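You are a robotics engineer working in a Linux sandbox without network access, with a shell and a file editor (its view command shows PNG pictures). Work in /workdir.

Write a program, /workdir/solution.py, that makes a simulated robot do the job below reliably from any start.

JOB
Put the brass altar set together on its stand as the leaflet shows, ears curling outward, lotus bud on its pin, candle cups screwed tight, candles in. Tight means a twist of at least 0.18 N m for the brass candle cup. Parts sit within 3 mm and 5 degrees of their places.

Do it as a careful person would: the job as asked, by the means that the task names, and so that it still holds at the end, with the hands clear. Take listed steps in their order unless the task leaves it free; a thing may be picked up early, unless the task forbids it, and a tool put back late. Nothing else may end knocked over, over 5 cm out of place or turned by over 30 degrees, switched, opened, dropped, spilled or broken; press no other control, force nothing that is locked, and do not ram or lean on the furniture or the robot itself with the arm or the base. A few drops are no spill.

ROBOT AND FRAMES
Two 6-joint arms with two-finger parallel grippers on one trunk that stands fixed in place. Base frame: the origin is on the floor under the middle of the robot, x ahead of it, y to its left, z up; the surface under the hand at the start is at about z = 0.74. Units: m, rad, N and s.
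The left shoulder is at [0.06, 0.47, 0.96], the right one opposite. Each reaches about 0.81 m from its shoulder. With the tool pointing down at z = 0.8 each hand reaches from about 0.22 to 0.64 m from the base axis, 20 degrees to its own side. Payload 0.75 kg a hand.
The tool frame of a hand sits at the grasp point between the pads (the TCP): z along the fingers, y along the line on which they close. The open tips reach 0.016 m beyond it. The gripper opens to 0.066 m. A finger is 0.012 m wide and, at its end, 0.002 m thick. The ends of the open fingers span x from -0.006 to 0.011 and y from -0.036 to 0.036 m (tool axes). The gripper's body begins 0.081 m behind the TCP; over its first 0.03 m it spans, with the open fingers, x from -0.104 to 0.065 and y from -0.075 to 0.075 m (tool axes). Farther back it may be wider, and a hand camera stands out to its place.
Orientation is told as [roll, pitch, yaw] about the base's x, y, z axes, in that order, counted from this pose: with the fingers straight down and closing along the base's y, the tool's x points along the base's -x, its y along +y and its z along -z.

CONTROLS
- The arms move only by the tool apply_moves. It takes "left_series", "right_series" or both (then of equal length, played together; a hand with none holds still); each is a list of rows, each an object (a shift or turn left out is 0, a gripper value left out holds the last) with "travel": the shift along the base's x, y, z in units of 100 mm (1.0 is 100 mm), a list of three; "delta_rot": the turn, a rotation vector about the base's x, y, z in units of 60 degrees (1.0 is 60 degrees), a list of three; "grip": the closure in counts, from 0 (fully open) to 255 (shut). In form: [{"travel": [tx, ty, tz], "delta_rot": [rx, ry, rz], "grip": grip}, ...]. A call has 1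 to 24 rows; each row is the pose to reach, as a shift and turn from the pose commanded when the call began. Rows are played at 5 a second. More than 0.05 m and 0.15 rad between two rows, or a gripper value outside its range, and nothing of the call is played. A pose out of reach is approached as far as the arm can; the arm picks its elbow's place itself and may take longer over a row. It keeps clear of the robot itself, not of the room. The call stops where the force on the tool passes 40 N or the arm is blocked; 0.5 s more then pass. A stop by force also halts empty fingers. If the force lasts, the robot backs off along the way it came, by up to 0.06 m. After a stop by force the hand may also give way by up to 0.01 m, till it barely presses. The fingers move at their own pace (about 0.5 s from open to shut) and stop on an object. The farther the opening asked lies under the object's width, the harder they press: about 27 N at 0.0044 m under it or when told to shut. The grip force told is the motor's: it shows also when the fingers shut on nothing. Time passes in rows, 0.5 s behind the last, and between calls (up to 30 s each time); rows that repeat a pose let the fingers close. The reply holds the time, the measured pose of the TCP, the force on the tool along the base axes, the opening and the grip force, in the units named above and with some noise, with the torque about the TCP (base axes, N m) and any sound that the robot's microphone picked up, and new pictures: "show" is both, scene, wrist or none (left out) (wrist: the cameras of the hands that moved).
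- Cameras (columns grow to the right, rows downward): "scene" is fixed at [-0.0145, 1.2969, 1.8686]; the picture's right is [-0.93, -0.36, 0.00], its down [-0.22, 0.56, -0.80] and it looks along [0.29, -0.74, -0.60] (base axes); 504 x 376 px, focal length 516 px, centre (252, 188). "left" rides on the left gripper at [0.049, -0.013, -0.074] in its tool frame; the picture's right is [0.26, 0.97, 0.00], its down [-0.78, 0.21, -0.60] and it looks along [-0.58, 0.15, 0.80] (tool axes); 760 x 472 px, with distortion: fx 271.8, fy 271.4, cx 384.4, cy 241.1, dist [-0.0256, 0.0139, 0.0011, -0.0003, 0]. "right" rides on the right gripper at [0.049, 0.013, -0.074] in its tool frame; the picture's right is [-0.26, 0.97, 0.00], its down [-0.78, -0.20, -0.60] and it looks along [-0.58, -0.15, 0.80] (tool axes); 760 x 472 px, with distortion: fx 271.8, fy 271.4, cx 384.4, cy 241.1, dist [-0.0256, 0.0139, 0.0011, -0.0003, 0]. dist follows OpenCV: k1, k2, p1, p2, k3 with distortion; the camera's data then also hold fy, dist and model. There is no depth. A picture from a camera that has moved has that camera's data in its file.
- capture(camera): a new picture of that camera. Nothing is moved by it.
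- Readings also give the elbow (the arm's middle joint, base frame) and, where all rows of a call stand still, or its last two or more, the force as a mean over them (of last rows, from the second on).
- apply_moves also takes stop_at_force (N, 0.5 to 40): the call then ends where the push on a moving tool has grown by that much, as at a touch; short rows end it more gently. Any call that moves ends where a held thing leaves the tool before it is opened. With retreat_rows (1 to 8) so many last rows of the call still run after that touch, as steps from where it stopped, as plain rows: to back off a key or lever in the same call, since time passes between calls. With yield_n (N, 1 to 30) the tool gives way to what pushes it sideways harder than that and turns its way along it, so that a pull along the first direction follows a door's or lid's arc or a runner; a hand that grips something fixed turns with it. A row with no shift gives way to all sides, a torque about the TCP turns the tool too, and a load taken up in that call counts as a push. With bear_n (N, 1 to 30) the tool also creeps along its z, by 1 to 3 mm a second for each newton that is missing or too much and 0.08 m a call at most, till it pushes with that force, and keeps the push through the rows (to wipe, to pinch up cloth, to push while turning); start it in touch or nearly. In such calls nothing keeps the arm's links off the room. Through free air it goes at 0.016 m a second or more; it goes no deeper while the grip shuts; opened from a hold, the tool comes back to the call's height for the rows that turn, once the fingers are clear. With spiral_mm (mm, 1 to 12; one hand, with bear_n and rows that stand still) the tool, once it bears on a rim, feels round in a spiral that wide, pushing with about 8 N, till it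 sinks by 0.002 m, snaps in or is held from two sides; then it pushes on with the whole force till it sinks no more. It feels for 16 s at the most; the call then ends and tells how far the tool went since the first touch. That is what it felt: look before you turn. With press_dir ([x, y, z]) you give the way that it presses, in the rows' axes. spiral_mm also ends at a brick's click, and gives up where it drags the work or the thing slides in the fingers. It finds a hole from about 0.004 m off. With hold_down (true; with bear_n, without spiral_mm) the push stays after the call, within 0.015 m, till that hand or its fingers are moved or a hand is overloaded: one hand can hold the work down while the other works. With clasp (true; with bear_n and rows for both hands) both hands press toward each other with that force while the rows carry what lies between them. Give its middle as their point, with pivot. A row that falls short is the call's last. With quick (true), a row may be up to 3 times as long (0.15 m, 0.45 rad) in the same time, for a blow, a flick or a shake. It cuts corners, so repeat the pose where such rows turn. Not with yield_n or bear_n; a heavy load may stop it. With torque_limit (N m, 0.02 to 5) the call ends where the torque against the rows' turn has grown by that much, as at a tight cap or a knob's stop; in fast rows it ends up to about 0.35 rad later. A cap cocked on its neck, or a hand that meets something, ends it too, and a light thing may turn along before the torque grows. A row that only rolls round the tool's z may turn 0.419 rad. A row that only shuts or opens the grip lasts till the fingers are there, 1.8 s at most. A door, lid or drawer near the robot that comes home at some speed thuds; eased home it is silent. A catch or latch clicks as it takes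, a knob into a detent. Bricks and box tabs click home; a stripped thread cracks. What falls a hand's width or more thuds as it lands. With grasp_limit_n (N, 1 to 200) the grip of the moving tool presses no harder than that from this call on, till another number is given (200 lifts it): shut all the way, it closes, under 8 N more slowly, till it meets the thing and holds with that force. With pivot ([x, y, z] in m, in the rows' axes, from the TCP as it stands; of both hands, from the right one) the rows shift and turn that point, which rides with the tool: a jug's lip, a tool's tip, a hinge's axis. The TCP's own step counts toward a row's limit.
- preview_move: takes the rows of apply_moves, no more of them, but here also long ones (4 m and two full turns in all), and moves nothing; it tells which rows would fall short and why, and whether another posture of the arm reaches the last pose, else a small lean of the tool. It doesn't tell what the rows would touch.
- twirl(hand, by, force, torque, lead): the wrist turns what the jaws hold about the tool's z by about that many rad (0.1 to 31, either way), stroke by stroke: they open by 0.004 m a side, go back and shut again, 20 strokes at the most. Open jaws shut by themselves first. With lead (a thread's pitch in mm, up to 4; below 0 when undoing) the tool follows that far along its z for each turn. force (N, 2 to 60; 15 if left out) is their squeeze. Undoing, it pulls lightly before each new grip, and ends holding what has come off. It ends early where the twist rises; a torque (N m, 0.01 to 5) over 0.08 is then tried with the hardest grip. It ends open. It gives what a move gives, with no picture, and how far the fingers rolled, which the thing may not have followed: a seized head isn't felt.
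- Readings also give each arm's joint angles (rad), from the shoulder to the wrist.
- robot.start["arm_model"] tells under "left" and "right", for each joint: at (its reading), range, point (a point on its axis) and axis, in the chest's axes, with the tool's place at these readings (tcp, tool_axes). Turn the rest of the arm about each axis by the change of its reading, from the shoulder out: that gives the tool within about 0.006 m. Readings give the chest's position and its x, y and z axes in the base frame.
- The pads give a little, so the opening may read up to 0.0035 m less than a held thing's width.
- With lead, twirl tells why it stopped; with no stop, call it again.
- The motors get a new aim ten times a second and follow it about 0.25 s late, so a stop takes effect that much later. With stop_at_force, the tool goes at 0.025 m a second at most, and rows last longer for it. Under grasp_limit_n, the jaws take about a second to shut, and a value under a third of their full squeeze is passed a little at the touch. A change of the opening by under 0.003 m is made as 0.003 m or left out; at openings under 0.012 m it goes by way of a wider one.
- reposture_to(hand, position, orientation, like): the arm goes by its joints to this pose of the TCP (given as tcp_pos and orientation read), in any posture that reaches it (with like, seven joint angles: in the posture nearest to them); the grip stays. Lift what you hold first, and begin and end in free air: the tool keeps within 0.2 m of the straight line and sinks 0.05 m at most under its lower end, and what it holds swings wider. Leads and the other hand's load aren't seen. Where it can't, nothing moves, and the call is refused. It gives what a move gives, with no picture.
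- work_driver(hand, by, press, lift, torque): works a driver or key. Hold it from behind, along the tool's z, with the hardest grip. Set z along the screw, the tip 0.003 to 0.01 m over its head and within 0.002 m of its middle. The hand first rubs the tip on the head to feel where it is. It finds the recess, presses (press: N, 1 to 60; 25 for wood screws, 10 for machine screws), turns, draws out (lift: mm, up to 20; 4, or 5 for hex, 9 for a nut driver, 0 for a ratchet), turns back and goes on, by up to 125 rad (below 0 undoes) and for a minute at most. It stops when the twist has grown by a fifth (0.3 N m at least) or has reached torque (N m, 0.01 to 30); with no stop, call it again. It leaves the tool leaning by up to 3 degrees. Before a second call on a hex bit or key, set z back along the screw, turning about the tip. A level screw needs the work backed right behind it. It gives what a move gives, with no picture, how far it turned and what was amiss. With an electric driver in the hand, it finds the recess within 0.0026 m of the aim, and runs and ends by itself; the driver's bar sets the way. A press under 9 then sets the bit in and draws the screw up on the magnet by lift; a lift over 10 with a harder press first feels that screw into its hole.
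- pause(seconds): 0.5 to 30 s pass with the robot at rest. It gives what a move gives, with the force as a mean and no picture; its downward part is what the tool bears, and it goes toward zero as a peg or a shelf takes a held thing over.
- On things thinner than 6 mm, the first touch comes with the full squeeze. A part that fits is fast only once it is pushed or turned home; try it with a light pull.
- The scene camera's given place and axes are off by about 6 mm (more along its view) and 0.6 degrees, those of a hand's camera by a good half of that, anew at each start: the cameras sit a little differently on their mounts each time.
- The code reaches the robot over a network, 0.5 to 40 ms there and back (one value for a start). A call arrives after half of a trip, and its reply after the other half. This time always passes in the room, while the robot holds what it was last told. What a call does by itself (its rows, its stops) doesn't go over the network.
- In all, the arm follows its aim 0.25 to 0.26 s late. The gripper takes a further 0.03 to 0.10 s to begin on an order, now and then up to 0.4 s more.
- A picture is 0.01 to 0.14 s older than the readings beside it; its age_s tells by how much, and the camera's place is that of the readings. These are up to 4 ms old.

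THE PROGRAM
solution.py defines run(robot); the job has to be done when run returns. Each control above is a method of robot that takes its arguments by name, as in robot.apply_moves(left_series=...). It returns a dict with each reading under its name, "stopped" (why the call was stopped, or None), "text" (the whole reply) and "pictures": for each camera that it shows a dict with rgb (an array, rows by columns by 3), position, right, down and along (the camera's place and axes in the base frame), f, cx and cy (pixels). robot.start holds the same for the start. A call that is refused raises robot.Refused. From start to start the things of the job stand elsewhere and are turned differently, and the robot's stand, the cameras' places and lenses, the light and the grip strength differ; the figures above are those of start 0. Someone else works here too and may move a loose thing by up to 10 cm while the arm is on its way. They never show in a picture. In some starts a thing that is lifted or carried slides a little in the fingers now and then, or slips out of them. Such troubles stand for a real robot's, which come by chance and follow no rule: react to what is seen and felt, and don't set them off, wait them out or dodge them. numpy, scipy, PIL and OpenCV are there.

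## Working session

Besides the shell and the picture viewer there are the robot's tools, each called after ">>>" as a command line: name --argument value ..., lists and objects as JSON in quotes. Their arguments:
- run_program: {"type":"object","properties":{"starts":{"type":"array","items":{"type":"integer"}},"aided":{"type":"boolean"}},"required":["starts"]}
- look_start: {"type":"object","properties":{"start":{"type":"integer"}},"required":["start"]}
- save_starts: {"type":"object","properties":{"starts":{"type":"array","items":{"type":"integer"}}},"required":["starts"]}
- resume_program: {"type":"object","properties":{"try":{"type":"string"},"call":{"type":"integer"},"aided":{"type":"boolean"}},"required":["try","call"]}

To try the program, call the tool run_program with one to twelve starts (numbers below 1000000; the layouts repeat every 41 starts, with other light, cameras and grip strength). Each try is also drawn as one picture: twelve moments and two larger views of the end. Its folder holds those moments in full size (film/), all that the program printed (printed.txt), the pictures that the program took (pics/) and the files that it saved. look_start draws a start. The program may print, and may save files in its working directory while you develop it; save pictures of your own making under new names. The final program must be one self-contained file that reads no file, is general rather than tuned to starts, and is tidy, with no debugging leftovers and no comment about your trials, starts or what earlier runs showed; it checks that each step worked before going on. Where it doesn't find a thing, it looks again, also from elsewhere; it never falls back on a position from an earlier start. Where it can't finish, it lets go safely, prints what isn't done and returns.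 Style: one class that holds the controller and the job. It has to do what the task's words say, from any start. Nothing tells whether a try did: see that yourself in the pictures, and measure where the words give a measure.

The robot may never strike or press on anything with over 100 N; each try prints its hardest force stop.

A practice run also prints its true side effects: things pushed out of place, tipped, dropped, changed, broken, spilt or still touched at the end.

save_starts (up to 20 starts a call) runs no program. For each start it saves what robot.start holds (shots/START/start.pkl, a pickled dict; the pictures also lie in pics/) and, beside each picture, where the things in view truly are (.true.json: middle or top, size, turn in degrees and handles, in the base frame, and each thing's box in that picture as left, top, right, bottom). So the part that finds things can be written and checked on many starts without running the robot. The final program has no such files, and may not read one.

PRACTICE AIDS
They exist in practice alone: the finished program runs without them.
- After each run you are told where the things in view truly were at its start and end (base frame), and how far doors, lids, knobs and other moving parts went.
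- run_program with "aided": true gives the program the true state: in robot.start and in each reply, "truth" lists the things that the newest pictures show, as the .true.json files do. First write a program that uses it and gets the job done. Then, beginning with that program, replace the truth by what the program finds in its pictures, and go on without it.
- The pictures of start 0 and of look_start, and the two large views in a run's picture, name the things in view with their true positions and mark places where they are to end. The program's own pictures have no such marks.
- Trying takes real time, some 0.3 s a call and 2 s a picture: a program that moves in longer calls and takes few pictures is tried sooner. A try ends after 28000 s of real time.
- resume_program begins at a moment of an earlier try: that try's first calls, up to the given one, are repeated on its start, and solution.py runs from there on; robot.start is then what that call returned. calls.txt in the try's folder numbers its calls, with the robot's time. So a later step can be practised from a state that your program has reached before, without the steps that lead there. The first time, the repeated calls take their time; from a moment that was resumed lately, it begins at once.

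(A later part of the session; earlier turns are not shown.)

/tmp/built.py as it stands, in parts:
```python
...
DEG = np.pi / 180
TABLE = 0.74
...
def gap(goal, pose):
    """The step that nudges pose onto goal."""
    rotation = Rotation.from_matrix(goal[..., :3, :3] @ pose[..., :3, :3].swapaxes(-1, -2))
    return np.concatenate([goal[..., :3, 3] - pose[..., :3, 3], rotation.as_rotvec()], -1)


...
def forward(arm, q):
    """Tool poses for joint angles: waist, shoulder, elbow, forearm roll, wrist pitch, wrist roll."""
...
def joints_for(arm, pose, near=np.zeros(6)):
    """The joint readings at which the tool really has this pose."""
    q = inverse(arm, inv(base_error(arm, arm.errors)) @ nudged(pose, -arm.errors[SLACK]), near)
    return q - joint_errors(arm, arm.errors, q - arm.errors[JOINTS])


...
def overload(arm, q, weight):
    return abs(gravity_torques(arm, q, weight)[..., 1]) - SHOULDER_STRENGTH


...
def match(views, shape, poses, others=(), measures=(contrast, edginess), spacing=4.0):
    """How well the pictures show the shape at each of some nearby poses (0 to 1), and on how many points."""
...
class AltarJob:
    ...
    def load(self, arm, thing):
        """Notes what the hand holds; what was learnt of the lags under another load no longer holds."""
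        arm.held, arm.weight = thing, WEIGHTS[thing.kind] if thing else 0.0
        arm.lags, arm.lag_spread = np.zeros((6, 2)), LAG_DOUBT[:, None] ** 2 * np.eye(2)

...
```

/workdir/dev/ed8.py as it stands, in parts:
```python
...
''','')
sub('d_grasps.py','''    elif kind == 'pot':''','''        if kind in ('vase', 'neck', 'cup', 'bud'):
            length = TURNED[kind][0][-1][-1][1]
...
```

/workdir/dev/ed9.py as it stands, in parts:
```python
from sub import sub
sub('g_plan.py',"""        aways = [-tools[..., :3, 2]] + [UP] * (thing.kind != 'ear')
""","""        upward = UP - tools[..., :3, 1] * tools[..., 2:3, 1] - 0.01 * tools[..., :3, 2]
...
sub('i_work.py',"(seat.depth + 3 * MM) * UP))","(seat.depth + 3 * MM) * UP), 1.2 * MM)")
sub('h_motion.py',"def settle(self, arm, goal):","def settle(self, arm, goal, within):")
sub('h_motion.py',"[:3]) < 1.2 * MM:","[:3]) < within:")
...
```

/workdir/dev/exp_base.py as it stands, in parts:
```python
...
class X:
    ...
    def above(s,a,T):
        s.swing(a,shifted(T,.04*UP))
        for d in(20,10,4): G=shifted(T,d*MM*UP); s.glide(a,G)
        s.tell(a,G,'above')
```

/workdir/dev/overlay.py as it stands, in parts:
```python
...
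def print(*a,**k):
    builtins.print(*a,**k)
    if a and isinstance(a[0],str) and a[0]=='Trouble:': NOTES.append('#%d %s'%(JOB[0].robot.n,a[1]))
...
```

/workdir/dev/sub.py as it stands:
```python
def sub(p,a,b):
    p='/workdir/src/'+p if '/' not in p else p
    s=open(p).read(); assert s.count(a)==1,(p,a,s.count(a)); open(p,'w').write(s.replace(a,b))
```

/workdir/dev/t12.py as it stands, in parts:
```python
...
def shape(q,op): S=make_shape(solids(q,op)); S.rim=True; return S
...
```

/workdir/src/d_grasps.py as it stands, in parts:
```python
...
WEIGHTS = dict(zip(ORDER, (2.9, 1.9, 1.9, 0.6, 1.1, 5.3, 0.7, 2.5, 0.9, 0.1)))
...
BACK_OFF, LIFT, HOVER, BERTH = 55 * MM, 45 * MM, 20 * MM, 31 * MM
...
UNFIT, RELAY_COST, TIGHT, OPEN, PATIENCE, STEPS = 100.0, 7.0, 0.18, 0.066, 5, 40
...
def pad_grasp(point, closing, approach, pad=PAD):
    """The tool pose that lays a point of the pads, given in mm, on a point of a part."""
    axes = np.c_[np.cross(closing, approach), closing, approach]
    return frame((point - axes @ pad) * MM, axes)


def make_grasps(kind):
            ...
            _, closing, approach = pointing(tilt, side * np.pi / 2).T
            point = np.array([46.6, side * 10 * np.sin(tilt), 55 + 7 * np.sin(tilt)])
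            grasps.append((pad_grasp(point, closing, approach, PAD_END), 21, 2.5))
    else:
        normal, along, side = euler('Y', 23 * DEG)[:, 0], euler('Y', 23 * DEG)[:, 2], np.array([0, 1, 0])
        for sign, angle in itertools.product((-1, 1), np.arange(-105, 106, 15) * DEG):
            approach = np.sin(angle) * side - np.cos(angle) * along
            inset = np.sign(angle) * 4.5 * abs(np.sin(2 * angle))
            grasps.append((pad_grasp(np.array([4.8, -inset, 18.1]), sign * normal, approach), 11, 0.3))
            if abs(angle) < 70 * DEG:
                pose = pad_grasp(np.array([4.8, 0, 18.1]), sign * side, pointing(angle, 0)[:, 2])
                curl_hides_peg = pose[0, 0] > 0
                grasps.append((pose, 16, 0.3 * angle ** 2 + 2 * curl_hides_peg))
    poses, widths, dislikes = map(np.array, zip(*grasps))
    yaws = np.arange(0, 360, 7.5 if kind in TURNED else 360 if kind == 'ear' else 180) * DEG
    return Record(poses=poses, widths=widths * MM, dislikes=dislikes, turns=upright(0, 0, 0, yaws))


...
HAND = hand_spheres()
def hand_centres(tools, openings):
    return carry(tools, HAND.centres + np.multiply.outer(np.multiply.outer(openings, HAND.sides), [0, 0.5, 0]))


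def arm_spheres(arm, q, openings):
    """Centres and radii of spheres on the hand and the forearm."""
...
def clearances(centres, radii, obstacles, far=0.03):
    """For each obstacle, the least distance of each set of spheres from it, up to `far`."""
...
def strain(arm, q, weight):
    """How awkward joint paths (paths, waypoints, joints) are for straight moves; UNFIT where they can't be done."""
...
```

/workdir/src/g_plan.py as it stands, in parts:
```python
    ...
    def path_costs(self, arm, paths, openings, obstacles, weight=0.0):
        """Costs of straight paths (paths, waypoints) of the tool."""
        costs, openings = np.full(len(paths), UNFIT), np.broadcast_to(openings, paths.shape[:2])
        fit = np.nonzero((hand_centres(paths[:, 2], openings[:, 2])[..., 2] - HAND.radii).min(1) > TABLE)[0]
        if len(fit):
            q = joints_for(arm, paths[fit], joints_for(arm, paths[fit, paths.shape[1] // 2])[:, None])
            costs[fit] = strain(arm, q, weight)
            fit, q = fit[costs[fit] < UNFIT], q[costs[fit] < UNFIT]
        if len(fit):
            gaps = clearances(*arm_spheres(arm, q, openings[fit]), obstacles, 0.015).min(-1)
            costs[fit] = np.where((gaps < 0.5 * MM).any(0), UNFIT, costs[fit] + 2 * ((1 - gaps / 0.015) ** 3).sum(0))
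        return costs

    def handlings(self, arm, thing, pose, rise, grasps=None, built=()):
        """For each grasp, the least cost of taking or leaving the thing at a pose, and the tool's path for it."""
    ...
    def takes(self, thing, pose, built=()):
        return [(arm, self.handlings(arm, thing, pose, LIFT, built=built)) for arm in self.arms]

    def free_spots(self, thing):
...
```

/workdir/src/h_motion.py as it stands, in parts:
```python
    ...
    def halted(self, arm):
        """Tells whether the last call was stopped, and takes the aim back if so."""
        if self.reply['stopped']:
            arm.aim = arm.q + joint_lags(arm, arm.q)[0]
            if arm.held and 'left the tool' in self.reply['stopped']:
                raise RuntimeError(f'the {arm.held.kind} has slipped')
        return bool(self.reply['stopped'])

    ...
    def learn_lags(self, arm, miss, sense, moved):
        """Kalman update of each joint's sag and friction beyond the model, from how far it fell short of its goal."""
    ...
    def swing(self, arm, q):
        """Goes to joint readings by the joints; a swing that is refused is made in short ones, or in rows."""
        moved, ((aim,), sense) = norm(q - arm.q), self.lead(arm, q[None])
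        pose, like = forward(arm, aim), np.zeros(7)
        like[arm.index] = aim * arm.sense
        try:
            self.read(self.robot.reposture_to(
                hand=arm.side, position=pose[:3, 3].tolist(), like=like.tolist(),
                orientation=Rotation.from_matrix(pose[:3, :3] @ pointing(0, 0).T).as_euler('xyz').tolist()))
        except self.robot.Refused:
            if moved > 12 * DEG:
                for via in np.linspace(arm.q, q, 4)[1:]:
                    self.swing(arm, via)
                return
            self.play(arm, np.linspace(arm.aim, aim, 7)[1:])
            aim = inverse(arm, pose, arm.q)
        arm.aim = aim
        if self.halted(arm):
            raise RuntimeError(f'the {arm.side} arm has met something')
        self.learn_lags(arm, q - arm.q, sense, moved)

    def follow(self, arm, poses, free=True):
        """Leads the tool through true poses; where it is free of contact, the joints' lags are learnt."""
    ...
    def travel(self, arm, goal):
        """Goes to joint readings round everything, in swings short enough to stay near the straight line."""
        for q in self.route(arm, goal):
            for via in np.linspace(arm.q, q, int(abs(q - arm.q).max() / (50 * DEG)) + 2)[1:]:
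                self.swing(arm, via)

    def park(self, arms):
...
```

```bash
cd /workdir/dev && python3 - <<'E'
from sub import sub
sub('g_plan.py','''        fit = np.nonzero((hand_centres(paths[:, 2], openings[:, 2])[..., 2] - HAND.radii).min(1) > TABLE)[0]
        if len(fit):
            q = joints_for(arm, paths[fit], joints_for(arm, paths[fit, paths.shape[1] // 2])[:, None])
            costs[fit] = strain(arm, q, weight)
            fit, q = fit[costs[fit] < UNFIT], q[costs[fit] < UNFIT]
        if len(fit):
            gaps = clearances(*arm_spheres(arm, q, openings[fit]), obstacles, 0.015).min(-1)
''','''        above = np.nonzero((hand_centres(paths[:, 2], openings[:, 2])[..., 2] - HAND.radii).min(1) > TABLE)[0]
        for first in range(0, len(above), 400):
            fit = above[first:first + 400]
            q = joints_for(arm, paths[fit], joints_for(arm, paths[fit, paths.shape[1] // 2])[:, None])
            costs[fit] = strain(arm, q, weight)
            fit, q = fit[costs[fit] < UNFIT], q[costs[fit] < UNFIT]
            gaps = clearances(*arm_spheres(arm, q, openings[fit]), obstacles, 0.015).min(-1)
''')
sub('d_grasps.py','''            grasps.append((pad_grasp(np.array([4.8, -inset, 18.1]), sign * normal, approach), 11, 0.3))
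''','''            if abs(angle) > 40 * DEG:
                pose = pad_grasp(np.array([4.8, -inset, 18.1]), sign * normal, approach)
                grasps.append((pose, 11, 0.3 + (abs(angle) < 50 * DEG)))
''')
sub('g_plan.py','''        return [(arm, self.handlings(arm, thing, pose, LIFT, built=built)) for arm in self.arms]
''','''        """Each arm's ways to take a thing at a pose; those in which the shoulder can't lift it cost more."""
        ways = [(arm, self.handlings(arm, thing, pose, LIFT, built=built)) for arm in self.arms]
        for arm, (costs, paths) in ways:
            costs += np.interp(overload(arm, joints_for(arm, paths[:, 2]), WEIGHTS[thing.kind]), (0.8, 2), (0, 8))
        return ways
''')
sub('h_motion.py','''        """Goes to joint readings by the joints; a swing that is refused is made in short ones, or in rows."""''','''        """Goes to joint readings by the joints, in short swings or in rows if refused; tells whether it got there."""''')
sub('h_motion.py','''                for via in np.linspace(arm.q, q, 4)[1:]:
                    self.swing(arm, via)
                return
''','''                return all(self.swing(arm, via) for via in np.linspace(arm.q, q, 4)[1:])
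''')
sub('h_motion.py','''        if self.halted(arm):
            raise RuntimeError(f'the {arm.side} arm has met something')
        self.learn_lags(arm, q - arm.q, sense, moved)
''','''        if self.halted(arm):
            return False
        self.learn_lags(arm, q - arm.q, sense, moved)
        return True
''')
sub('h_motion.py','''            for via in np.linspace(arm.q, q, int(abs(q - arm.q).max() / (50 * DEG)) + 2)[1:]:
                self.swing(arm, via)
''','''            ends = np.array([arm.q, q])
            spare = max(-overload(arm, ends, arm.weight).max(), 0)
            count = max(abs(q - arm.q).max() / (50 * DEG), norm(gap(*forward(arm, ends))[:3]) / 0.2,
                        (arm.q[1] - q[1]) / ((5 + 4 * spare) * DEG))
            for start, end in itertools.pairwise(np.linspace(*ends, int(count) + 2)):
                if not self.swing(arm, end):
                    self.swing(arm, start)
                    raise RuntimeError(f'the {arm.side} arm has met something')
''')
E
cd /workdir/runs; for d in 03[0-8]_*; do grep -H "Trouble" $d/printed.txt | sed 's/.printed.txt:Trouble//' ; done | sort | uniq -c | awk '{$1=$1};1' | cut -c1-120
```

```text
8 031_start4: a pot does not show
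1 031_start4: the left arm has met something
2 033_start10: the bell has slipped
1 033_start10: the bell is not where it was
1 033_start10: the cup has slipped
1 033_start10: the fingers missed the bell
1 033_start10: the next cup does not show
1 033_start12: the neck has slipped
2 033_start12: the neck is not where it was
2 033_start12: the next neck does not show
1 033_start12: the vase is not where it was
1 033_start13: the ear is not where it was
1 033_start15: the bell has slipped
5 033_start15: the next bell does not show
5 033_start22: the right arm has met something
1 033_start22: the vase is not where it was
6 033_start2: the ear does not go in
1 033_start3: row 1 steps farther than a row can; nothing moved
2 033_start3: the next pan does not show
3 033_start3: the right arm has met something
1 033_start8: the left arm has met something
2 033_start8: the next vase does not show
1 033_start8: the vase has slipped
2 033_start8: the vase is not where it was
2 037_start84: no way found to bring the next ear to its place
4 037_start84: the ear does not go in
1 037_start90: no way found to bring the next pot to its place
1 037_start90: the bell sits badly in the fingers
1 037_start90: the next pot does not show
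4 037_start90: the pot is not where it was
1 037_start95: the cup sits badly in the fingers
1 038_start104: the ear sits badly in the fingers
1 038_start104: the pan is not where it was
14 038_start104: the right arm has met something
5 038_start118: no way found to bring the next pan to its place
1 038_start118: the pan does not go in
1 038_start118: the pan has slipped
1 038_start118: the pan is not where it was
1 038_start118: the vase has slipped
1 038_start131: the cup has slipped
1 038_start131: the lid is not where it was
5 038_start83: no way found to bring the next pot to its place
1 038_start83: the neck is not where it was
1 038_start83: the pot has slipped
1 038_start86: the vase is not where it was
2 038_start92: the bell has slipped
1 038_start92: the bell is not where it was
1 038_start92: the ear sits badly in the fingers
1 038_start92: the pan has slipped
11 038_start92: the right arm has met something
```

```bash
cd /workdir/dev && cat ff.py dry.py tr.py lib.py; cat ../src/f_find.py
```

```text
"""fallen-part planning test"""
from dry import *
POSES=dict(bell=(120,180),vase=(75,90,180),pan=(180,),neck=(90,180),cup=(88,180),bud=(90,114),candle=(90,),lid=(120,),pot=(90,))
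def one(a):
    n,kind,tl,seed=a; rng=np.random.default_rng(seed); job=load(n); t0=time.time()
    for k in ORDER[:ORDER.index(kind)]:
        while job.seats(k): mount(job,job.loose([k])[0],job.seats(k)[0])
    P=job.loose([kind]); t=P[rng.integers(len(P))]
    for o in P:
        if o is not t: mount(job,o,max(job.seats(kind),key=lambda s:norm(gap(place_of(s),place_of(t))[:3])))
    for _ in range(200):
        R=euler('ZX',rng.uniform(0,6.28),tl*DEG); p=place_of(t)[:3,3]+rng.normal(0,.05,3); p[2]=TABLE-(t.shape.corners@R[2]).min(); T=frame(p,R)
        if clearances(carry(T,t.shape.corners),np.zeros(len(t.shape.corners)),job.obstacles([t])).min()>0 and norm((job.table-p)[:,:2],axis=1).min()<.03: break
    job.restate(t,T,doubt(1)); out=[]
    for _ in range(4):
        try: m=job.next_move(kind)
        except RuntimeError: out.append('FAIL'); break
        out.append(describe(m)+'' if m.seat.final else describe(m)+' t%.0f'%np.degrees(np.arccos(m.seat.local[2,2]))); mount(job,t,m.seat)
        if m.seat.final: break
        if m.seat.local[2,2]>.15: job.restate(t,upright(*m.seat.local[:2,3],TABLE,np.arctan2(*m.seat.local[1::-1,0])),doubt(1))
    return '%d %s %d (%.2f %.2f) %ds: '%(n,kind,tl,*p[:2],time.time()-t0)+' | '.join(out)
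if __name__=='__main__':
    A=[(LAY[(7*i+5*r)%len(LAY)],k,tl,i+100*r) for r in range(2) for i,(k,tl) in enumerate((k,tl) for k in POSES for tl in POSES[k]) if not sys.argv[1:] or k in sys.argv]
    for r in Pool(2).imap(one,A): print(r,flush=True)
"""dry.py [layouts]: planner dry runs"""
from lib import *
import gzip
from multiprocessing import Pool
def load(n):
    job=AltarJob.__new__(AltarJob); vars(job).update(pickle.load(gzip.open(n if isinstance(n,str) else f'/workdir/dev/lay/{n}.pkl'))); job.shapes=make_shapes(); job.grasps={k:make_grasps(k) for k in ORDER}
    for t in job.things: t.shape=job.shapes[t.kind]; t.twist=0.
    job.stand.done=True; job.suspects=[]; vars(job).setdefault('fallen',set())
    for a in job.arms: job.load(a,None); a.opening=OPEN
    return job
def describe(m):
    T=m.path[2]; return '%s%s%s %.1f'%(m.thing.kind[:3],m.arm.side[0].upper(),'' if m.seat.final else '>' if m.seat.parent is None else '>H',m.cost)
def mount(job,thing,seat): job.restate(thing,place_of(seat),doubt(1),seat.parent); thing.done=seat.final; thing.seat=seat
def dry(job,until=None,quiet=4):
    out=[]
    for m in filter(None,map(job.early_move,[t for t in job.things if t.kind in ORDER and not t.done])): out.append('early '+describe(m)); mount(job,m.thing,m.seat)
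    for kind in ORDER:
        if kind==until: break
        for _ in range(7):
            if not job.seats(kind): break
            try: m=job.next_move(kind)
            except RuntimeError as e:
                m=Record(thing=[t for t in job.things if t.kind==kind and not t.done][0],seat=job.seats(kind)[0]); out.append('FAIL %s%s'%(kind,(place_of(m.thing)[:2,3]-job.stand.local[:2,3]).round(3)))
            else:
                if m.cost>quiet or not m.seat.final: out.append(describe(m))
            mount(job,m.thing,m.seat)
            if kind=='cup' and m.thing.done:
                s=job.best_stroke(m.thing)
                if s.cost>7: out.append('stroke %.0f h%.0f'%(s.cost,np.degrees(s.half)))
    return out
def one(n):
    job=load(n); t=time.time(); o=dry(job); return '%d %s %ds: '%(n,job.stand.local[:2,3],time.time()-t)+' | '.join(o)
LAY=sorted(int(os.path.basename(f)[:-4]) for f in glob.glob('/workdir/dev/lay/*.pkl'))
if __name__=='__main__':
    for r in Pool(2).imap(one,[int(a) for a in sys.argv[1:]] or LAY): print(r,flush=True)
"""tr.py TAG name: true trace of things"""
import pickle,sys,numpy as np
L=pickle.load(open('/workdir/runs/%s/log.pkl'%sys.argv[1],'rb')); seen=[]
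lo,hi=(int(sys.argv[3]),int(sys.argv[4])) if sys.argv[3:] else (0,1e9)
for n,kw,o in L:
    for t in o.get('truth',[]):
        if sys.argv[2] in t['name'] and lo<=o['n']<=hi:
            k=(np.array(t['centre']),t.get('tilt',0))
            if all(np.linalg.norm(k[0]-s[0])>.004 or abs(k[1]-s[1])>6 for s in seen): seen.append(k); print('#%d t%.0f'%(o['n'],o['t']),n,t['centre'],'tilt',t.get('tilt'),'yaw',t.get('yaw'))
import pickle,time,glob,sys,os
from mont import mont
def load_src():
    return ''.join(open(f).read() for f in sorted(glob.glob('/workdir/src/[a-z]_*.py')))
open('/tmp/built.py','w').write(load_src())
exec(compile(load_src(),'/tmp/built.py','exec'))
np.set_printoptions(suppress=True,precision=2,linewidth=190)
def run_dir(tag): return '/workdir/runs/'+tag
def load_log(tag):
    d=run_dir(tag); L=pickle.load(open(d+'/log.pkl','rb'))
    F={h:iter(sorted(glob.glob(f'{d}/pics/*_{h}.png'),key=lambda f:int(os.path.basename(f).split('_')[0]))) for h in('left','right','scene')}
    for name,kw,o in L:
        for h,p in o['pictures'].items(): p['file']=next(F[h],None)
    return L
def with_rgb(o):
    for p in o['pictures'].values():
        if 'rgb' not in p: p['rgb']=cv2.imread(p['file'])[:,:,::-1].copy()
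    return o
def draw(view,items,k=1,roi=None,img=None,flip=True):
    im=cv2.resize((view.rgb if img is None else img)[:,:,::-1].copy(),None,fx=k,fy=k,interpolation=cv2.INTER_CUBIC)
    for i,(S,T,*c) in enumerate(items):
        o=outline(view,S,T,[x[:2] for x in items[:i]+items[i+1:]],spacing=3/k**.5)
        for u,v in (o.spots+.5)*k-.5: cv2.circle(im,(int(round(u)),int(round(v))),0 if k<3 else 1,c[0] if c else (255,0,255),-1)
    if roi is not None:
        x0,y0,x1,y1=[int(a*k) for a in roi]; P=2000; im=cv2.copyMakeBorder(im,P,P,P,P,cv2.BORDER_CONSTANT)[y0+P:y1+P,x0+P:x1+P]
    return np.ascontiguousarray(im[::-1,::-1] if flip else im)
def label(im,t): cv2.putText(im,str(t),(4,16),0,.55,(0,255,255),2); return im
def save(ims,nc,name='a'): cv2.imwrite(f'/workdir/dev/v/{name}.png',mont(list(ims),nc))
class Fake:
    def __init__(s,start): s.start=start
def survey_views(tag):
    L=load_log(tag); job=AltarJob(Fake(with_rgb(L[0][2]))); views=[]; truth={}
    for n,kw,o in L:
        job.read(with_rgb(o))
        for a in job.arms:
            if a.side in o['pictures']: views.append(job.take_view(a))
        for t in o.get('truth',[]): truth[tuple(t['centre'])]=t
    return job,views,list(truth.values())
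TAGS=['012_start%d'%i for i in(0,1,2,4,8,10,22,36)]
NM=dict(bell='bell',vase='vase',pan='pan',neck='neck',cup='cup',bud='bud',pot='pot',lid='lid',ear='ear',candle='altar candle')
def middle(t):
    c=carry(place_of(t),t.shape.corners); return (c.min(0)+c.max(0))/2 if t.kind!='ear' else carry(place_of(t),t.shape.middle[None])[0]
def compare(job,truth):
    P=[]
    for t in truth:
        k=[k for k,v in NM.items() if v in t['name']]
        c=[x for x in job.things if k and x.kind==k[0]]
        if k: 
            if not c: print('   MISSING',t); continue
            x=min(c,key=lambda x:norm(middle(x)-t['centre'])); P.append((k[0],middle(x)[:2],np.array(t['centre'][:2])))
    A=np.array([p[1] for p in P]); B=np.array([p[2] for p in P]); ok=np.array([p[0]!='ear' for p in P])&(norm(A-B,axis=1)<.02)
    a,b=A[ok].mean(0),B[ok].mean(0); u,v=A[ok]-a,B[ok]-b; th=np.arctan2((u[:,0]*v[:,1]-u[:,1]*v[:,0]).sum(),(u*v).sum()); sc=(norm(v)/norm(u))
    e=((A-a)@euler('Z',th)[:2,:2].T*sc+b-B)*1e3
    print('   shift',(a-b)*1e3,'turn %.2f scale %.4f'%(np.degrees(th),sc),' '.join('%s%.1f'%(p[0][:2],x) for p,x in zip(P,norm(e,axis=1))))

    # ------------------------------------------------------------ finding things

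    def revisit(self, view):
        self.locate(view.arm, view.q)
        view.pose = place_of(view.arm.camera)

    def spot_stand(self, view):
        """The best pose for the stand's board in one view, by foreground on it and table round it, and its score."""
        x, y, yaw = lattice((0.24, 0.02), (0.36, 0.02), (90 * DEG, 10 * DEG)).T
        poses = upright(x + 0.52, y, TABLE, yaw + np.pi / 2)
        inside = np.c_[lattice((168, 42), (48, 48)), np.full(27, 24)] * MM
        around = np.linspace(oblong(208, 88, 12), np.roll(oblong(208, 88, 12), 1, 0), 8, endpoint=False) * MM
        signed = (view.foreground - 0.5) * view.free
        score = (sample(signed, project(view, carry(poses, inside))).mean(1)
                 - sample(signed, project(view, carry(poses, around.reshape(-1, 3)))).mean(1))
        return score.max(), poses[score.argmax()]

    def find_stand(self, views):
        """Finds the stand and, from how it shows in all views, the errors of both arms."""
        spots = []
        for view in views:
            self.revisit(view)
            self.mask_fingers(view)
            spots.append(self.spot_stand(view))
        order = np.argsort([-score for score, _ in spots])
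        self.restate(self.stand, spots[order[0]][1], doubt(30, yaw=6))
        for i in order:
            self.revisit(views[i])
            self.observe(views[i], self.stand)

    def explain(self, views, things):
        """Takes the things' silhouettes out of what is still to be explained in the views."""
        for view, thing in itertools.product(views, things):
            view.unexplained = view.unexplained * (1 - cv2.dilate(silhouette(view, thing.shape.solids, place_of(thing)), None))

    def candidates(self, views, kind, rests, count):
        """The likeliest poses of a kind of part among its ways to rest on the table, each with its score."""
        shape, maps, peaks, found = self.shapes[kind], {}, [], []
        for rest in rests:
            corners = carry(rest, shape.corners)
            level = round(corners[(norm(corners[:, :2], axis=1) + 0.02 * corners[:, 2]).argmax(), 2], 2)
            if level not in maps:
                maps[level] = occupancy(views, level)
            answer = cv2.filter2D(maps[level], -1, footprint(shape, rest[:3, :3]))
            top = (answer == cv2.dilate(answer, np.ones((13, 13)))) & (answer > 0.12)
            peaks += [(value, shifted(rest, point)) for value, point in zip(answer[top], GROUND[top])]
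        for _, pose in sorted(peaks, key=lambda peak: -peak[0])[:count]:
            near, others = clearest(views, pose[:3, 3]), self.scenery()
            for size in (2.5, 1):
                x, y, yaw = lattice(*[(3 * size * MM, size * MM)] * 2, (3.2 * size * DEG * (len(rests) > 1), 1.6 * size * DEG)).T
                poses = nudged(pose, np.c_[x, y, np.zeros((len(x), 3)), yaw])
                scores = match(near, shape, poses, others)[0]
                pose = poses[scores.argmax()]
            bonus = 0.3 * (bore_shows(near, shape, pose) - 0.5) if kind in THREADED and pose[2, 2] > 0.9 else 0
            found.append(Record(kind=kind, pose=pose, score=scores.max() + bonus))
        return found

    def pick_out(self, kinds, found):
        """Shares the candidates' places out among the wanted kinds; None for one that doesn't show."""
        places = []
        for entry in sorted(found, key=score_of, reverse=True):
            middle = carry(entry.pose, self.shapes[entry.kind].middle[None])[0, :2]
            place = next((place for place in places if norm(place['middle'] - middle) < 0.022), None)
            if place is None:
                places.append({'middle': middle, entry.kind: entry})
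            else:
                place.setdefault(entry.kind, entry)
        scores = np.array([[place[kind].score if kind in place else 0 for place in places] + [0.4] * len(kinds)
                           for kind in kinds])
        return [places[j][kinds[i]] if j < len(places) else None for i, j in zip(*linear_sum_assignment(-scores))]

    def stock_holder(self, views, holder):
        """Turns the holder's model so that what stands in it fits, and adds those candles and ears."""
        near = clearest(views, holder.local[:3, 3], 9)

        def score(kind, pose):
            x, y = lattice(*[(3 * MM, MM)] * 2).T
            return match(near, self.shapes[kind], shifted(pose, np.c_[x, y, 0 * x]), self.scenery(), (edginess,))[0].max()

        def stock(base):
            places = [[('candle', base @ upright(x * MM, 0, CANDLE_SEAT * MM))] for x in CANDLE_HOLES]
            places += [[('ear', base @ upright(x * MM, 0, HOLDER_TOP * MM, yaw)) for yaw in (0, np.pi)] for x in SLOTS]
            found = [max((Record(kind=kind, pose=pose, score=score(kind, pose)) for kind, pose in ways),
                         key=score_of) for ways in places]
            return base, [entry for entry in found if entry.score > 0.4]

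        holder.local, found = max(stock(holder.local), stock(holder.local @ upright(0, 0, 0, np.pi)),
                                  key=lambda way: sum(entry.score for entry in way[1]))
        for entry in found:
            self.restate(self.enrol_thing(entry.kind, entry.pose, doubt(1)), entry.pose, doubt(0.7, 0.3, 1.5, 2), holder)

    def unfound(self, kinds):
        known = [thing.kind for thing in self.things]
        return [kind for kind in kinds for _ in range(count_of(kind) - known.count(kind))]

    def find_parts(self, views, without):
        """Finds missing things that stand on the table as they were laid out, the largest first."""
        for view in views:
            self.revisit(view)
            view.unexplained = view.free
        self.explain(views, self.things)
        for group in ('holder',), ('pot', 'lid'), ('bud', 'cup', *THREADED), ('ear',):
            kinds, known = self.unfound(kind for kind in group if kind not in without), len(self.things)
            found = [entry for kind in dict.fromkeys(kinds) for entry in self.candidates(views, kind, rests(kind), 14)]
            for entry in filter(None, self.pick_out(kinds, found) if kinds else []):
                thing = self.enrol_thing(entry.kind, entry.pose, doubt(3, yaw=3))
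                if entry.kind == 'holder':
                    self.stock_holder(views, thing)
            self.explain(views, self.things[known:])

    def find_seated(self, views):
        """Counts as in place what shows in a seat, also a missing part that has slid there by itself."""
        for kind in dict.fromkeys(self.unfound(ORDER)):
            for seat in self.seats(kind):
                self.restate(self.enrol_thing(kind, frame(), doubt(1)), place_of(seat), doubt(0.5, 1, 1, 1), seat.parent)
        self.refine(views)
        for thing in self.loose():
            self.confirm(thing)

    def set_off(self, view):
        """Makes the board, the holder and the leaflet count as background, and explains all else that is known."""
        grounds = [(thing.shape.solids[:1], place_of(thing)) for thing in self.things if thing.kind not in ORDER]
        for solids, pose in [(shape.solids, pose) for shape, pose in self.fixtures] + grounds:
            ground = cv2.dilate(silhouette(view, solids, pose), None) * view.free > 0
            if ground.any():
                view.foreground[ground] = warmer(view.warmth[ground], np.median(view.warmth[ground]))
        view.unexplained = view.free * (1 - silhouette(view, self.stand.shape.solids[1:], place_of(self.stand)))
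        self.explain([view], [thing for thing in self.things if thing.kind in ORDER])
        return view

    def stray_at(self, views, middle):
        """The missing part, and its pose, that best explains what shows near a point."""
        near, others, found = clearest(views, middle, 6), self.scenery(), [Record(score=0.0)]
        for kind in dict.fromkeys(self.unfound(ORDER)):
            shape, spins = self.shapes[kind], np.arange(0, 1 if kind in TURNED else 360 if kind == 'ear' else 180, 45) * DEG
            for entry in tumbled_poses(near, shape, spins, middle, others):
                if clearances(carry(entry.pose, shape.middle[None]), np.zeros(1), others).min() > 2 * MM:
                    score = fitted_support(near, shape, entry.pose, others) + min(entry.score, 0.5) + entry.score / 5
                    found.append(Record(kind=kind, middle=middle, pose=entry.pose, score=score))
        return max(found, key=score_of)

    def find_strays(self, views):
        """Looks for the parts that are still missing in any pose, first in the views and then from close by."""
        for view in views:
            self.revisit(view)
            self.set_off(view)
        self.read(self.reply)
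        size = min(0.6 * self.shapes[kind].radius for kind in self.unfound(ORDER))
        middles = [middle for middle in blobs(np.array([occupancy(views, level) for level in LEVELS]), size)
                   if norm((self.table - middle)[:, :2], axis=1).min() < 0.05
                   and clearances(middle[None], np.zeros(1), self.fixtures).min() > 0]
        guesses = [self.stray_at(views, middle) for middle in middles[:len(self.unfound(ORDER)) + 5]]
        guesses = sorted((guess for guess in guesses if guess.score > 0.8), key=score_of, reverse=True)
        self.suspects = [(self.shapes[guess.kind], guess.pose) for guess in guesses]
        for guess, suspect in zip(guesses, self.suspects):
            close = [self.set_off(view) for view in self.inspect(*suspect)] if self.unfound(ORDER) else []
            entry = self.stray_at(views + close, guess.middle)
            if entry.score > 0.95:
                thing = self.enrol_thing(entry.kind, entry.pose, doubt(2, 1.5, 5, 5))
                for view in close:
                    self.revisit(view)
                    self.observe(view, thing)
                self.read(self.reply)

    def refine(self, views):
        """Corrects the estimate by all views, and forgets the things that do not show where they are thought to be."""
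        self.things.sort(key=lambda thing: -thing.shape.radius)
        evidence = np.array([20.0 * thing.done - 1 for thing in self.things])
        for view in views:
            self.revisit(view)
            for i, thing in enumerate(self.things):
                found = self.observe(view, thing)
                evidence[i] += (found.support - (0.22 if thing.done else 0.38)) * found.count
        self.forget(*itertools.compress(self.things, evidence < 0))

    def forget(self, *lost):
        self.things = [thing for thing in self.things if thing is self.stand or (thing not in lost and thing.parent not in lost)]

    def lose(self, thing):
        """Forgets a part that may have come to lie in any pose."""
        self.fallen.add(thing.kind)
        self.forget(thing)

    def map_table(self, views):
        """Notes the table's top, and the leaflet behind the stand as an obstacle."""
        filled = occupancy(views, TABLE)
        labels, stats = cv2.connectedComponentsWithStats((filled < 0.04).astype(np.uint8))[1:3]
        rim = ConvexHull(GROUND[labels == 1 + stats[1:, cv2.CC_STAT_AREA].argmax()][:, :2]).equations
        spots = GROUND[::4, ::4].reshape(-1, 3)
        self.table = spots[(spots[:, :2] @ rim[:, :2].T + rim[:, 2]).max(1) < -0.045]
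        x, y, yaw = lattice((0.09, 0.006), (0.2, 0.007), (16 * DEG, 2 * DEG)).T
        poses = upright(x + self.stand.local[0, 3] + 0.2, y + self.stand.local[1, 3], TABLE, yaw)

        def covered(inset):
            corners = oblong(25, LEAFLET_SPAN - inset, 0, 25 + inset)[[1, 0, 3, 2]] * MM
            points = carry(poses, np.linspace(corners[:-1], corners[1:], 16).reshape(-1, 3))
            return sample(np.minimum(filled, 0.12), (points - GROUND[0, 0])[..., 1::-1] / GRID) @ np.tile([1, 3, 1], 16)

        leaflet = make_shape([block([(50, LEAFLET_SPAN + 6, z + dz) for dz in (0, 25)], 44 + z / 4) for z in range(0, 300, 25)])
        self.fixtures.append((leaflet, poses[(covered(5) - covered(-5)).argmax()]))
```

```bash
cd /workdir/dev && cat > drops.py <<'E'
import pickle,sys,glob,re,numpy as np,os
for d in sorted(sum([glob.glob('/workdir/runs/%s*'%a) for a in sys.argv[1:]],[])):
    if not os.path.exists(d+'/log.pkl'): continue
    L={o['n']:(n,kw,o) for n,kw,o in pickle.load(open(d+'/log.pkl','rb'))}
    last=0; pick=0; ln=''
    for line in open(d+'/printed.txt'):
        m=re.search(r'#(\d+)',line)
        if m and not line.startswith('#'): last=int(m.group(1))
        if line.startswith('PICK'): ln=line.strip()
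        if re.search(r'grip #\d+ open \S+ force [1-9]\d',line): pick=last
        m=re.match(r'Trouble: the (\w+) has slipped',line)
        if m:
            k=m.group(1); side=ln.split()[2]
            def parts(n): return [t for t in L[n][2].get('truth',[]) if k in t['name'] and not(k=='candle' and 'cup' in t['name'])] if n in L else []
            print(os.path.basename(d),ln,'grip #%d t%.1f'%(pick,L[pick][2]['t']))
            for n in range(last-2,last+2):
                if n in L:
                    tcp=np.array(L[n][2][side+'_tcp_pos'])
                    print('    #%d t+%.1f'%(n,L[n][2]['t']-L[pick][2]['t']),L[n][0],tcp,L[n][2][side+'_opening'],[(t['centre'],t['tilt']) for t in parts(n)])
            s={}
            for n in range(last+8,last+45):
                for t in parts(n): s[tuple(np.round(t['centre'],2).tolist())]=t['tilt']
            print('    later',s)
E
python3 drops.py 033 037 038 | cut -c1-190
```

```text
033_start10 PICK bell right at [ 626.7 -423.3] cost 1.3 tilt 58 head -16 -> seat [ 583.3 -176.8] grip #130 t175.9
    #145 t+15.7 reposture_to [ 0.5784 -0.1806  0.9947] 0.0447 [([0.341, 0.001, 0.755], 0), ([0.579, -0.173, 0.991], 10)]
    #146 t+16.6 reposture_to [ 0.5779 -0.1826  0.9397] 0.0447 [([0.341, 0.001, 0.755], 0), ([0.579, -0.173, 0.935], 10)]
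    #147 t+17.4 apply_moves [ 0.5779 -0.1827  0.9394] 0.0447 [([0.341, 0.001, 0.755], 0), ([0.579, -0.173, 0.935], 10)]
    #148 t+18.9 reposture_to [ 0.5768 -0.1806  0.9952] 0.0447 [([0.341, 0.001, 0.755], 0), ([0.577, -0.172, 0.991], 9)]
    later {(0.34, 0.0, 0.76): 0, (0.46, -0.13, 0.92): 13, (0.46, -0.13, 0.79): 13, (0.47, -0.13, 0.78): 14, (0.46, -0.13, 0.77): 13, (0.47, -0.13, 0.76): 0, (0.46, -0.13, 0.76): 13, (0.47, -
033_start10 PICK bell right at [ 472.8 -126.6] cost 1.5 tilt 58 head 8 -> seat [ 583.4 -176.7] grip #281 t348.8
    #283 t+2.1 apply_moves [ 0.471  -0.1348  0.7995] 0.0447 [([0.581, 0.094, 0.791], 0), ([0.468, -0.126, 0.798], 0)]
    #284 t+2.9 apply_moves [ 0.4708 -0.135   0.7993] 0.0447 [([0.581, 0.094, 0.791], 0), ([0.468, -0.126, 0.798], 0)]
    #285 t+5.1 reposture_to [ 0.4708 -0.1297  0.9297] 0.0 [([0.581, 0.094, 0.791], 0), ([0.466, -0.124, 0.755], 0)]
    #286 t+6.3 apply_moves [ 0.4711 -0.1295  0.9302] 0.0161 [([0.581, 0.094, 0.791], 0), ([0.466, -0.124, 0.755], 0)]
    later {(0.58, 0.09, 0.79): 0, (0.47, -0.12, 0.76): 0}
033_start10 PICK cup left at [590.5 426.3] cost 0.4 tilt 30 head 30 -> seat [584.4  92.7] grip #968 t1154.2
    #971 t+2.9 apply_moves [0.5871 0.43   0.8049] 0.0263 [([0.584, 0.428, 0.801], 1)]
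    #972 t+4.2 reposture_to [0.5874 0.4309 0.9307] 0.0283 [([0.583, 0.426, 0.873], 9)]
    #973 t+4.8 reposture_to [0.5874 0.4305 0.9316] 0.0 [([0.67, 0.23, 0.763], 112)]
    #974 t+6.0 apply_moves [0.5874 0.4305 0.9316] 0.0161 [([0.666, 0.237, 0.754], 88)]
    later {(0.67, 0.24, 0.75): 88}
033_start12 PICK neck right at [601.7 -93.8] cost 1.1 tilt 30 head 37 -> seat [484.7 -26.4] grip #405 t441.2
    #406 t+1.0 apply_moves [ 0.596  -0.1013  0.7754] 0.0229 [([0.524, 0.334, 0.752], 0), ([0.596, -0.093, 0.768], 1)]
    #407 t+2.2 apply_moves [ 0.5969 -0.0986  0.8069] 0.0241 [([0.524, 0.334, 0.752], 0), ([0.597, -0.09, 0.785], 0)]
    #408 t+3.1 apply_moves [ 0.5968 -0.0983  0.8081] 0.0 [([0.524, 0.334, 0.752], 0), ([0.61, -0.136, 0.752], 90)]
    #409 t+4.2 apply_moves [ 0.5968 -0.0982  0.8081] 0.0161 [([0.524, 0.334, 0.752], 0), ([0.61, -0.136, 0.752], 90)]
    later {(0.52, 0.33, 0.75): 0, (0.61, -0.14, 0.75): 90}
033_start15 PICK bell left at [596.3 295.5] cost 1.1 tilt 58 head -38 -> seat [482.2 195.2] grip #51 t75.1
    #53 t+2.1 apply_moves [0.594  0.2974 0.8013] 0.0449 [([0.593, 0.295, 0.798], 0), ([0.56, -0.312, 0.755], 0)]
    #54 t+2.9 apply_moves [0.5939 0.2975 0.8014] 0.0449 [([0.593, 0.296, 0.798], 0), ([0.56, -0.312, 0.755], 0)]
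    #55 t+4.6 reposture_to [0.599  0.2944 0.8987] 0.0 [([0.647, 0.169, 0.757], 120), ([0.56, -0.312, 0.755], 0)]
    #56 t+5.8 apply_moves [0.5993 0.2943 0.8982] 0.016 [([0.647, 0.169, 0.757], 120), ([0.56, -0.312, 0.755], 0)]
    later {(0.65, 0.17, 0.76): 120, (0.56, -0.31, 0.76): 0}
033_start8 PICK vase right at [697.8 -88. ] cost 6.8 tilt 58 head 45 -> seat [582.7 -74.2] grip #291 t320.6
    #293 t+2.1 apply_moves [ 0.6873 -0.0871  0.8291] 0.0209 [([0.693, -0.089, 0.802], 1), ([0.581, 0.194, 0.828], 0)]
    #294 t+2.8 apply_moves [ 0.6874 -0.0872  0.8293] 0.0209 [([0.693, -0.089, 0.802], 1), ([0.581, 0.194, 0.828], 0)]
    #295 t+4.3 reposture_to [ 0.6887 -0.0851  0.8712] 0.0 [([0.753, -0.14, 0.757], 75), ([0.581, 0.194, 0.828], 0)]
    #296 t+5.4 apply_moves [ 0.6891 -0.0856  0.8703] 0.016 [([0.753, -0.14, 0.757], 75), ([0.581, 0.194, 0.828], 0)]
    later {(0.75, -0.14, 0.76): 75, (0.58, 0.19, 0.83): 0}
038_start118 PICK vase right at [ 613.5 -246.4] cost 0.3 tilt 37 head 53 -> seat [581.  -76.9] grip #214 t249.3
    #215 t+1.0 apply_moves [ 0.6107 -0.2521  0.7891] 0.0329 [([0.613, -0.245, 0.776], 0), ([0.581, 0.195, 0.828], 0)]
    #216 t+1.9 apply_moves [ 0.6118 -0.2511  0.8094] 0.02 [([0.606, -0.241, 0.765], 21), ([0.581, 0.195, 0.828], 0)]
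    #217 t+2.8 apply_moves [ 0.612  -0.2506  0.8098] 0.0 [([0.62, -0.254, 0.763], 0), ([0.581, 0.195, 0.828], 0)]
    #218 t+4.0 apply_moves [ 0.6114 -0.2518  0.8087] 0.0159 [([0.62, -0.254, 0.763], 0), ([0.581, 0.195, 0.828], 0)]
    later {(0.62, -0.25, 0.76): 0, (0.58, 0.2, 0.83): 0}
038_start118 PICK pan right at [366.4  50.1] cost 0.3 tilt 37 head 90 -> seat [580.7 -77.7] grip #546 t658.7
    #550 t+4.6 reposture_to [0.3758 0.0018 0.7961] 0.057 [([0.692, 0.24, 0.747], 0), ([0.376, 0.006, 0.771], 4)]
    #551 t+5.9 reposture_to [ 0.5789 -0.1795  1.0174] 0.0475 [([0.692, 0.24, 0.747], 0), ([0.584, -0.181, 0.885], 4)]
    #552 t+6.5 reposture_to [ 0.5784 -0.1785  1.0177] 0.0 [([0.692, 0.24, 0.747], 0), ([0.746, -0.383, 0.757], 165)]
    #553 t+7.7 apply_moves [ 0.5784 -0.1785  1.0177] 0.0159 []
    later {}
038_start131 PICK cup left at [674.1 433.4] cost 0.1 tilt 30 head 9 -> seat [582.  195.6] grip #496 t594.5
    #498 t+2.0 apply_moves [0.6689 0.4366 0.79  ] 0.0263 [([0.669, 0.434, 0.784], 1)]
    #499 t+2.7 apply_moves [0.6685 0.4365 0.7901] 0.0263 [([0.669, 0.434, 0.784], 1)]
    #500 t+4.7 reposture_to [0.6409 0.295  0.9382] 0.0 [([0.666, 0.31, 0.756], 91)]
    #501 t+5.9 apply_moves [0.6377 0.2817 0.9386] 0.016 [([0.693, 0.294, 0.754], 88)]
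    later {(0.69, 0.29, 0.75): 88}
038_start83 PICK pot left at [293.9 252.9] cost 6.1 tilt 40 head -167 -> seat [474.6 -45.9] grip #743 t966.9
    #747 t+6.3 reposture_to [0.3258 0.2    0.8324] 0.0208 [([0.299, 0.247, 0.82], 31)]
    #748 t+7.7 reposture_to [0.3517 0.1737 0.8377] 0.0208 [([0.305, 0.205, 0.827], 50)]
    #749 t+9.4 reposture_to [0.3752 0.1294 0.8594] 0.0 [([0.368, 0.131, 0.771], 78)]
    #750 t+10.5 apply_moves [0.3751 0.1293 0.8593] 0.0161 [([0.368, 0.131, 0.771], 78)]
    later {(0.37, 0.13, 0.77): 78}
038_start92 PICK bell left at [345.5  -0.8] cost 2.5 tilt 37 head 23 -> seat [584.5  93.1] grip #84 t119.4
    #86 t+1.9 apply_moves [0.3388 0.0038 0.7887] 0.0449 [([0.339, 0.004, 0.782], 1), ([0.717, -0.401, 0.755], 0)]
    #87 t+2.7 apply_moves [0.3387 0.004  0.7887] 0.0449 [([0.339, 0.004, 0.782], 1), ([0.717, -0.401, 0.755], 0)]
    #88 t+4.9 reposture_to [0.3851 0.0223 0.8491] 0.0 [([0.376, 0.021, 0.755], 0), ([0.717, -0.401, 0.755], 0)]
    #89 t+6.1 apply_moves [0.3844 0.0236 0.8459] 0.0161 [([0.376, 0.021, 0.755], 0), ([0.717, -0.401, 0.755], 0)]
    later {(0.38, 0.02, 0.76): 0, (0.72, -0.4, 0.76): 0}
038_start92 PICK bell right at [ 720.8 -403. ] cost 3.0 tilt 58 head -15 -> seat [ 583.9 -177.1] grip #220 t318.6
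    #220 t+0.0 apply_moves [ 0.7154 -0.4068  0.7539] 0.0449 [([0.581, 0.095, 0.791], 0), ([0.717, -0.402, 0.755], 0)]
    #221 t+0.9 apply_moves [ 0.7165 -0.4067  0.772 ] 0.0451 [([0.581, 0.095, 0.791], 0), ([0.716, -0.401, 0.757], 3)]
    #222 t+2.1 apply_moves [ 0.7168 -0.4064  0.7755] 0.0209 [([0.581, 0.095, 0.791], 0), ([0.715, -0.401, 0.755], 1)]
    #223 t+3.9 reposture_to [ 0.7141 -0.5136  0.7869] 0.0209 [([0.581, 0.095, 0.791], 0), ([0.714, -0.507, 0.767], 1)]
    later {(0.58, 0.1, 0.79): 0, (0.45, -0.17, 0.76): 0}
038_start92 PICK pan left at [580.2 272.4] cost 0.3 tilt 30 head -53 -> seat [584.6  93. ] grip #552 t735.4
    #552 t+0.0 apply_moves [0.5736 0.2742 0.7615] 0.0568 [([0.577, 0.275, 0.748], 1), ([0.581, -0.175, 0.858], 0)]
    #553 t+1.0 apply_moves [0.5747 0.2744 0.7778] 0.0577 [([0.576, 0.274, 0.75], 1), ([0.581, -0.175, 0.858], 0)]
    #554 t+2.1 apply_moves [0.5753 0.2749 0.7811] 0.0 [([0.575, 0.274, 0.747], 0), ([0.581, -0.175, 0.858], 0)]
    #555 t+3.3 apply_moves [0.5753 0.2757 0.7809] 0.0161 [([0.575, 0.274, 0.747], 0), ([0.581, -0.175, 0.858], 0)]
    later {(0.57, 0.27, 0.75): 0, (0.58, -0.18, 0.86): 0}
```

```bash
cd /workdir/runs; sed -n '/PICK pot/,/Trouble/p' 038_start83/printed.txt | cut -c1-200 | head -40; grep -H "PICK pot" 03*/printed.txt | cut -c1-150; grep -A22 "PICK pot" 03*/printed.txt | grep "grip.*force [1-9][0-9]" | cut -c1-100
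```

```text
PICK pot left at [293.9 252.9] cost 6.1 tilt 40 head -167 -> seat [474.6 -45.9]
    swing #732 right q [  0 -15 100   0  75   0] miss [-0.2 -0.2  0.1  0.2  0.1 -0.2]
    swing #733 left q [-10   1  97  -8  80  49] miss [ 0.1  0.2  0.2  0.1 -0.2  0.4]
    swing #734 left q [-19  18  94 -16  84  98] miss [-0.1  0.3 -0.2  0.1  0.1 -0.2]
    swing #735 left q [-29  34  90 -24  89 147] miss [ 0.1  0.   0.1 -0.1 -0.3  0. ]
    grip #736 open 36.6 force 0.1
    glide #737 z 112.1 err [ 0.1 -0.2 -0.1 -0.1 -0.1 -0.2] F [ 3.3 -1.8 -0.7] lags 0.16/-0.03 0.03/0.10
  look #738 pot sup 0.63 n645 sur 1.4 step [-1.1  0.4 -0.3  0.   0.4  0.1] | stand 0.00 0.0 | at [293.3 253.4  -0. ] lean 0.1 true [295. 257.] z[ 0. 74.] tilt 0 yaw -76.0 
    glide #739 z 88.9 err [ 0.1  0.7 -0.2  0.  -0.1 -0.2] F [0.3 0.  1.9] lags 0.18/-0.03 -0.01/0.08
  look #740 pot sup 0.57 n729 sur 1.1 step [-0.1  0.2 -0.1  0.1  0.2 -0.4] | stand 0.00 0.0 | at [293.3 253.8  -0. ] lean 0.1 true [295. 257.] z[ 0. 74.] tilt 0 yaw -76.0 
    glide #741 z 75.6 err [-0.9  0.4 -1.  -0.   0.   0.3] F [0.3 0.  2. ] lags 0.21/-0.02 -0.14/0.02
    glide #742 z 70.0 err [-0.2 -0.1  0.  -0.1  0.2  0.3] F [ 0.9 -0.7  0.9] lags 0.21/-0.02 -0.17/0.01
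    grip #743 open 20.8 force 24.8
    glide #744 z 84.5 err [-1.7  1.5 -0.4 -0.3  0.3 -0.9] F [ 0.1  1.2 -7.6] lags 0.00/0.00 0.00/0.00
    glide #745 z 100.0 err [-1.7  1.2 -0.3 -0.5  0.1 -0.8] F [ 0.4 -0.8 -7.9] lags 0.03/-0.02 -0.19/0.10
  look #746 pot sup 0.49 n616 sur 0.8 step [ 0.1 -0.5  0.  -0.1  0.1  0.4] | stand 0.00 0.0 | at [292.1 254.1  30.8] lean 0.8 true [294. 258.] z[ 30. 105.] tilt 0 yaw -77.0 
    swing #747 left q [-39  32  93 -13  80 102] miss [ 0.   0.1 -0.1 -0.   0.9  0.2]
    swing #748 left q [-46  32  88   1  76  56] miss [-0.  -0.3  0.4 -0.1 -0.3  0.6]
   !! #749 stopped (left hand): the held thing left the tool; the commanded pose is now the measured one []
Trouble: the pot has slipped
031_start4/printed.txt:PICK pot left at [439.4 324.6] cost 3.2 tilt 20 head -20 -> seat [586.5 103.8]
033_start13/printed.txt:PICK pot left at [234.4  90.9] cost 4.1 tilt 30 head -121 -> seat [479.  -42.8]
033_start2/printed.txt:PICK pot left at [272.5 173.5] cost 0.4 tilt 10 head -46 -> seat [425.6   5.9]
035_start44/printed.txt:PICK pot left at [317.  186.3] cost 2.8 tilt 20 head 3 -> seat [481.8  55.5]
036_start44/printed.txt:PICK pot left at [317.3 186.5] cost 2.8 tilt 20 head 3 -> seat [482.   55.3]
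037_start84/printed.txt:PICK pot left at [272.  173.7] cost 3.0 tilt 10 head -46 -> seat [425.8   6.3]
037_start88/printed.txt:PICK pot left at [346.4 316.1] cost 4.0 tilt 20 head 30 -> seat [476.6   9.4]
037_start90/printed.txt:PICK pot left at [347.  197.2] cost 10.0 tilt 20 head -177 -> relay [350.   99.6]
037_start90/printed.txt:PICK pot left at [345.5 246.7] cost 5.4 tilt 40 head -154 -> seat [591.7  56.3]
037_start90/printed.txt:PICK pot left at [376.4 262. ] cost 6.9 tilt 39 head 168 -> seat [591.8  56.3]
037_start90/printed.txt:PICK pot left at [394.3 269.1] cost 17.7 tilt 40 head 154 -> relay [423.2  96.8]
037_start95/printed.txt:PICK pot left at [234.8  91.5] cost 7.3 tilt 20 head -31 -> seat [478.8 -42.4]
038_start104/printed.txt:PICK pot right at [428.6  92.4] cost 8.5 tilt 40 head 12 -> seat [577.5 -48.5]
038_start104/printed.txt:PICK pot right at [396.7   0.5] cost 5.8 tilt 40 head 18 -> seat [577.6 -48.3]
038_start131/printed.txt:PICK pot left at [416.7 153.8] cost 5.8 tilt 40 head 20 -> seat [582.1  60.4]
038_start83/printed.txt:PICK pot left at [293.9 252.9] cost 6.1 tilt 40 head -167 -> seat [474.6 -45.9]
038_start86/printed.txt:PICK pot left at [439.6 324.2] cost 6.0 tilt 20 head -20 -> seat [589.2 104.5]
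038_start91/printed.txt:PICK pot left at [303.7 249.1] cost 4.1 tilt 20 head 23 -> seat [481.9   8.3]
038_start92/printed.txt:PICK pot left at [468.9 163.1] cost 12.4 tilt 30 head -93 -> relay [440.  70.]
038_start92/printed.txt:PICK pot right at [443.5  66.7] cost 8.2 tilt 40 head 19 -> seat [584.3 -41.9]
031_start4/printed.txt-    grip #777 open 20.7 force 32.9
033_start13/printed.txt-    grip #776 open 51.7 force 25.8
033_start2/printed.txt-    grip #692 open 51.7 force 32.7
035_start44/printed.txt-    grip #140 open 51.8 force 29.0
035_start44/printed.txt-    grip #157 open 22.6 force 29.0
036_start44/printed.txt-    grip #155 open 51.8 force 28.6
036_start44/printed.txt-    grip #174 open 22.9 force 29.2
037_start84/printed.txt-    grip #685 open 51.8 force 26.4
037_start88/printed.txt-    grip #701 open 51.9 force 27.3
037_start95/printed.txt-    grip #783 open 20.9 force 25.3
038_start104/printed.txt-    grip #927 open 20.7 force 22.8
038_start104/printed.txt-    grip #994 open 20.7 force 22.6
038_start131/printed.txt-    grip #981 open 20.7 force 32.9
038_start83/printed.txt-    grip #743 open 20.8 force 24.8
038_start86/printed.txt-    grip #851 open 20.7 force 28.2
038_start91/printed.txt-    grip #694 open 51.7 force 33.0
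038_start92/printed.txt-    grip #1078 open 51.7 force 33.2
038_start92/printed.txt-    grip #1111 open 20.7 force 32.7
```

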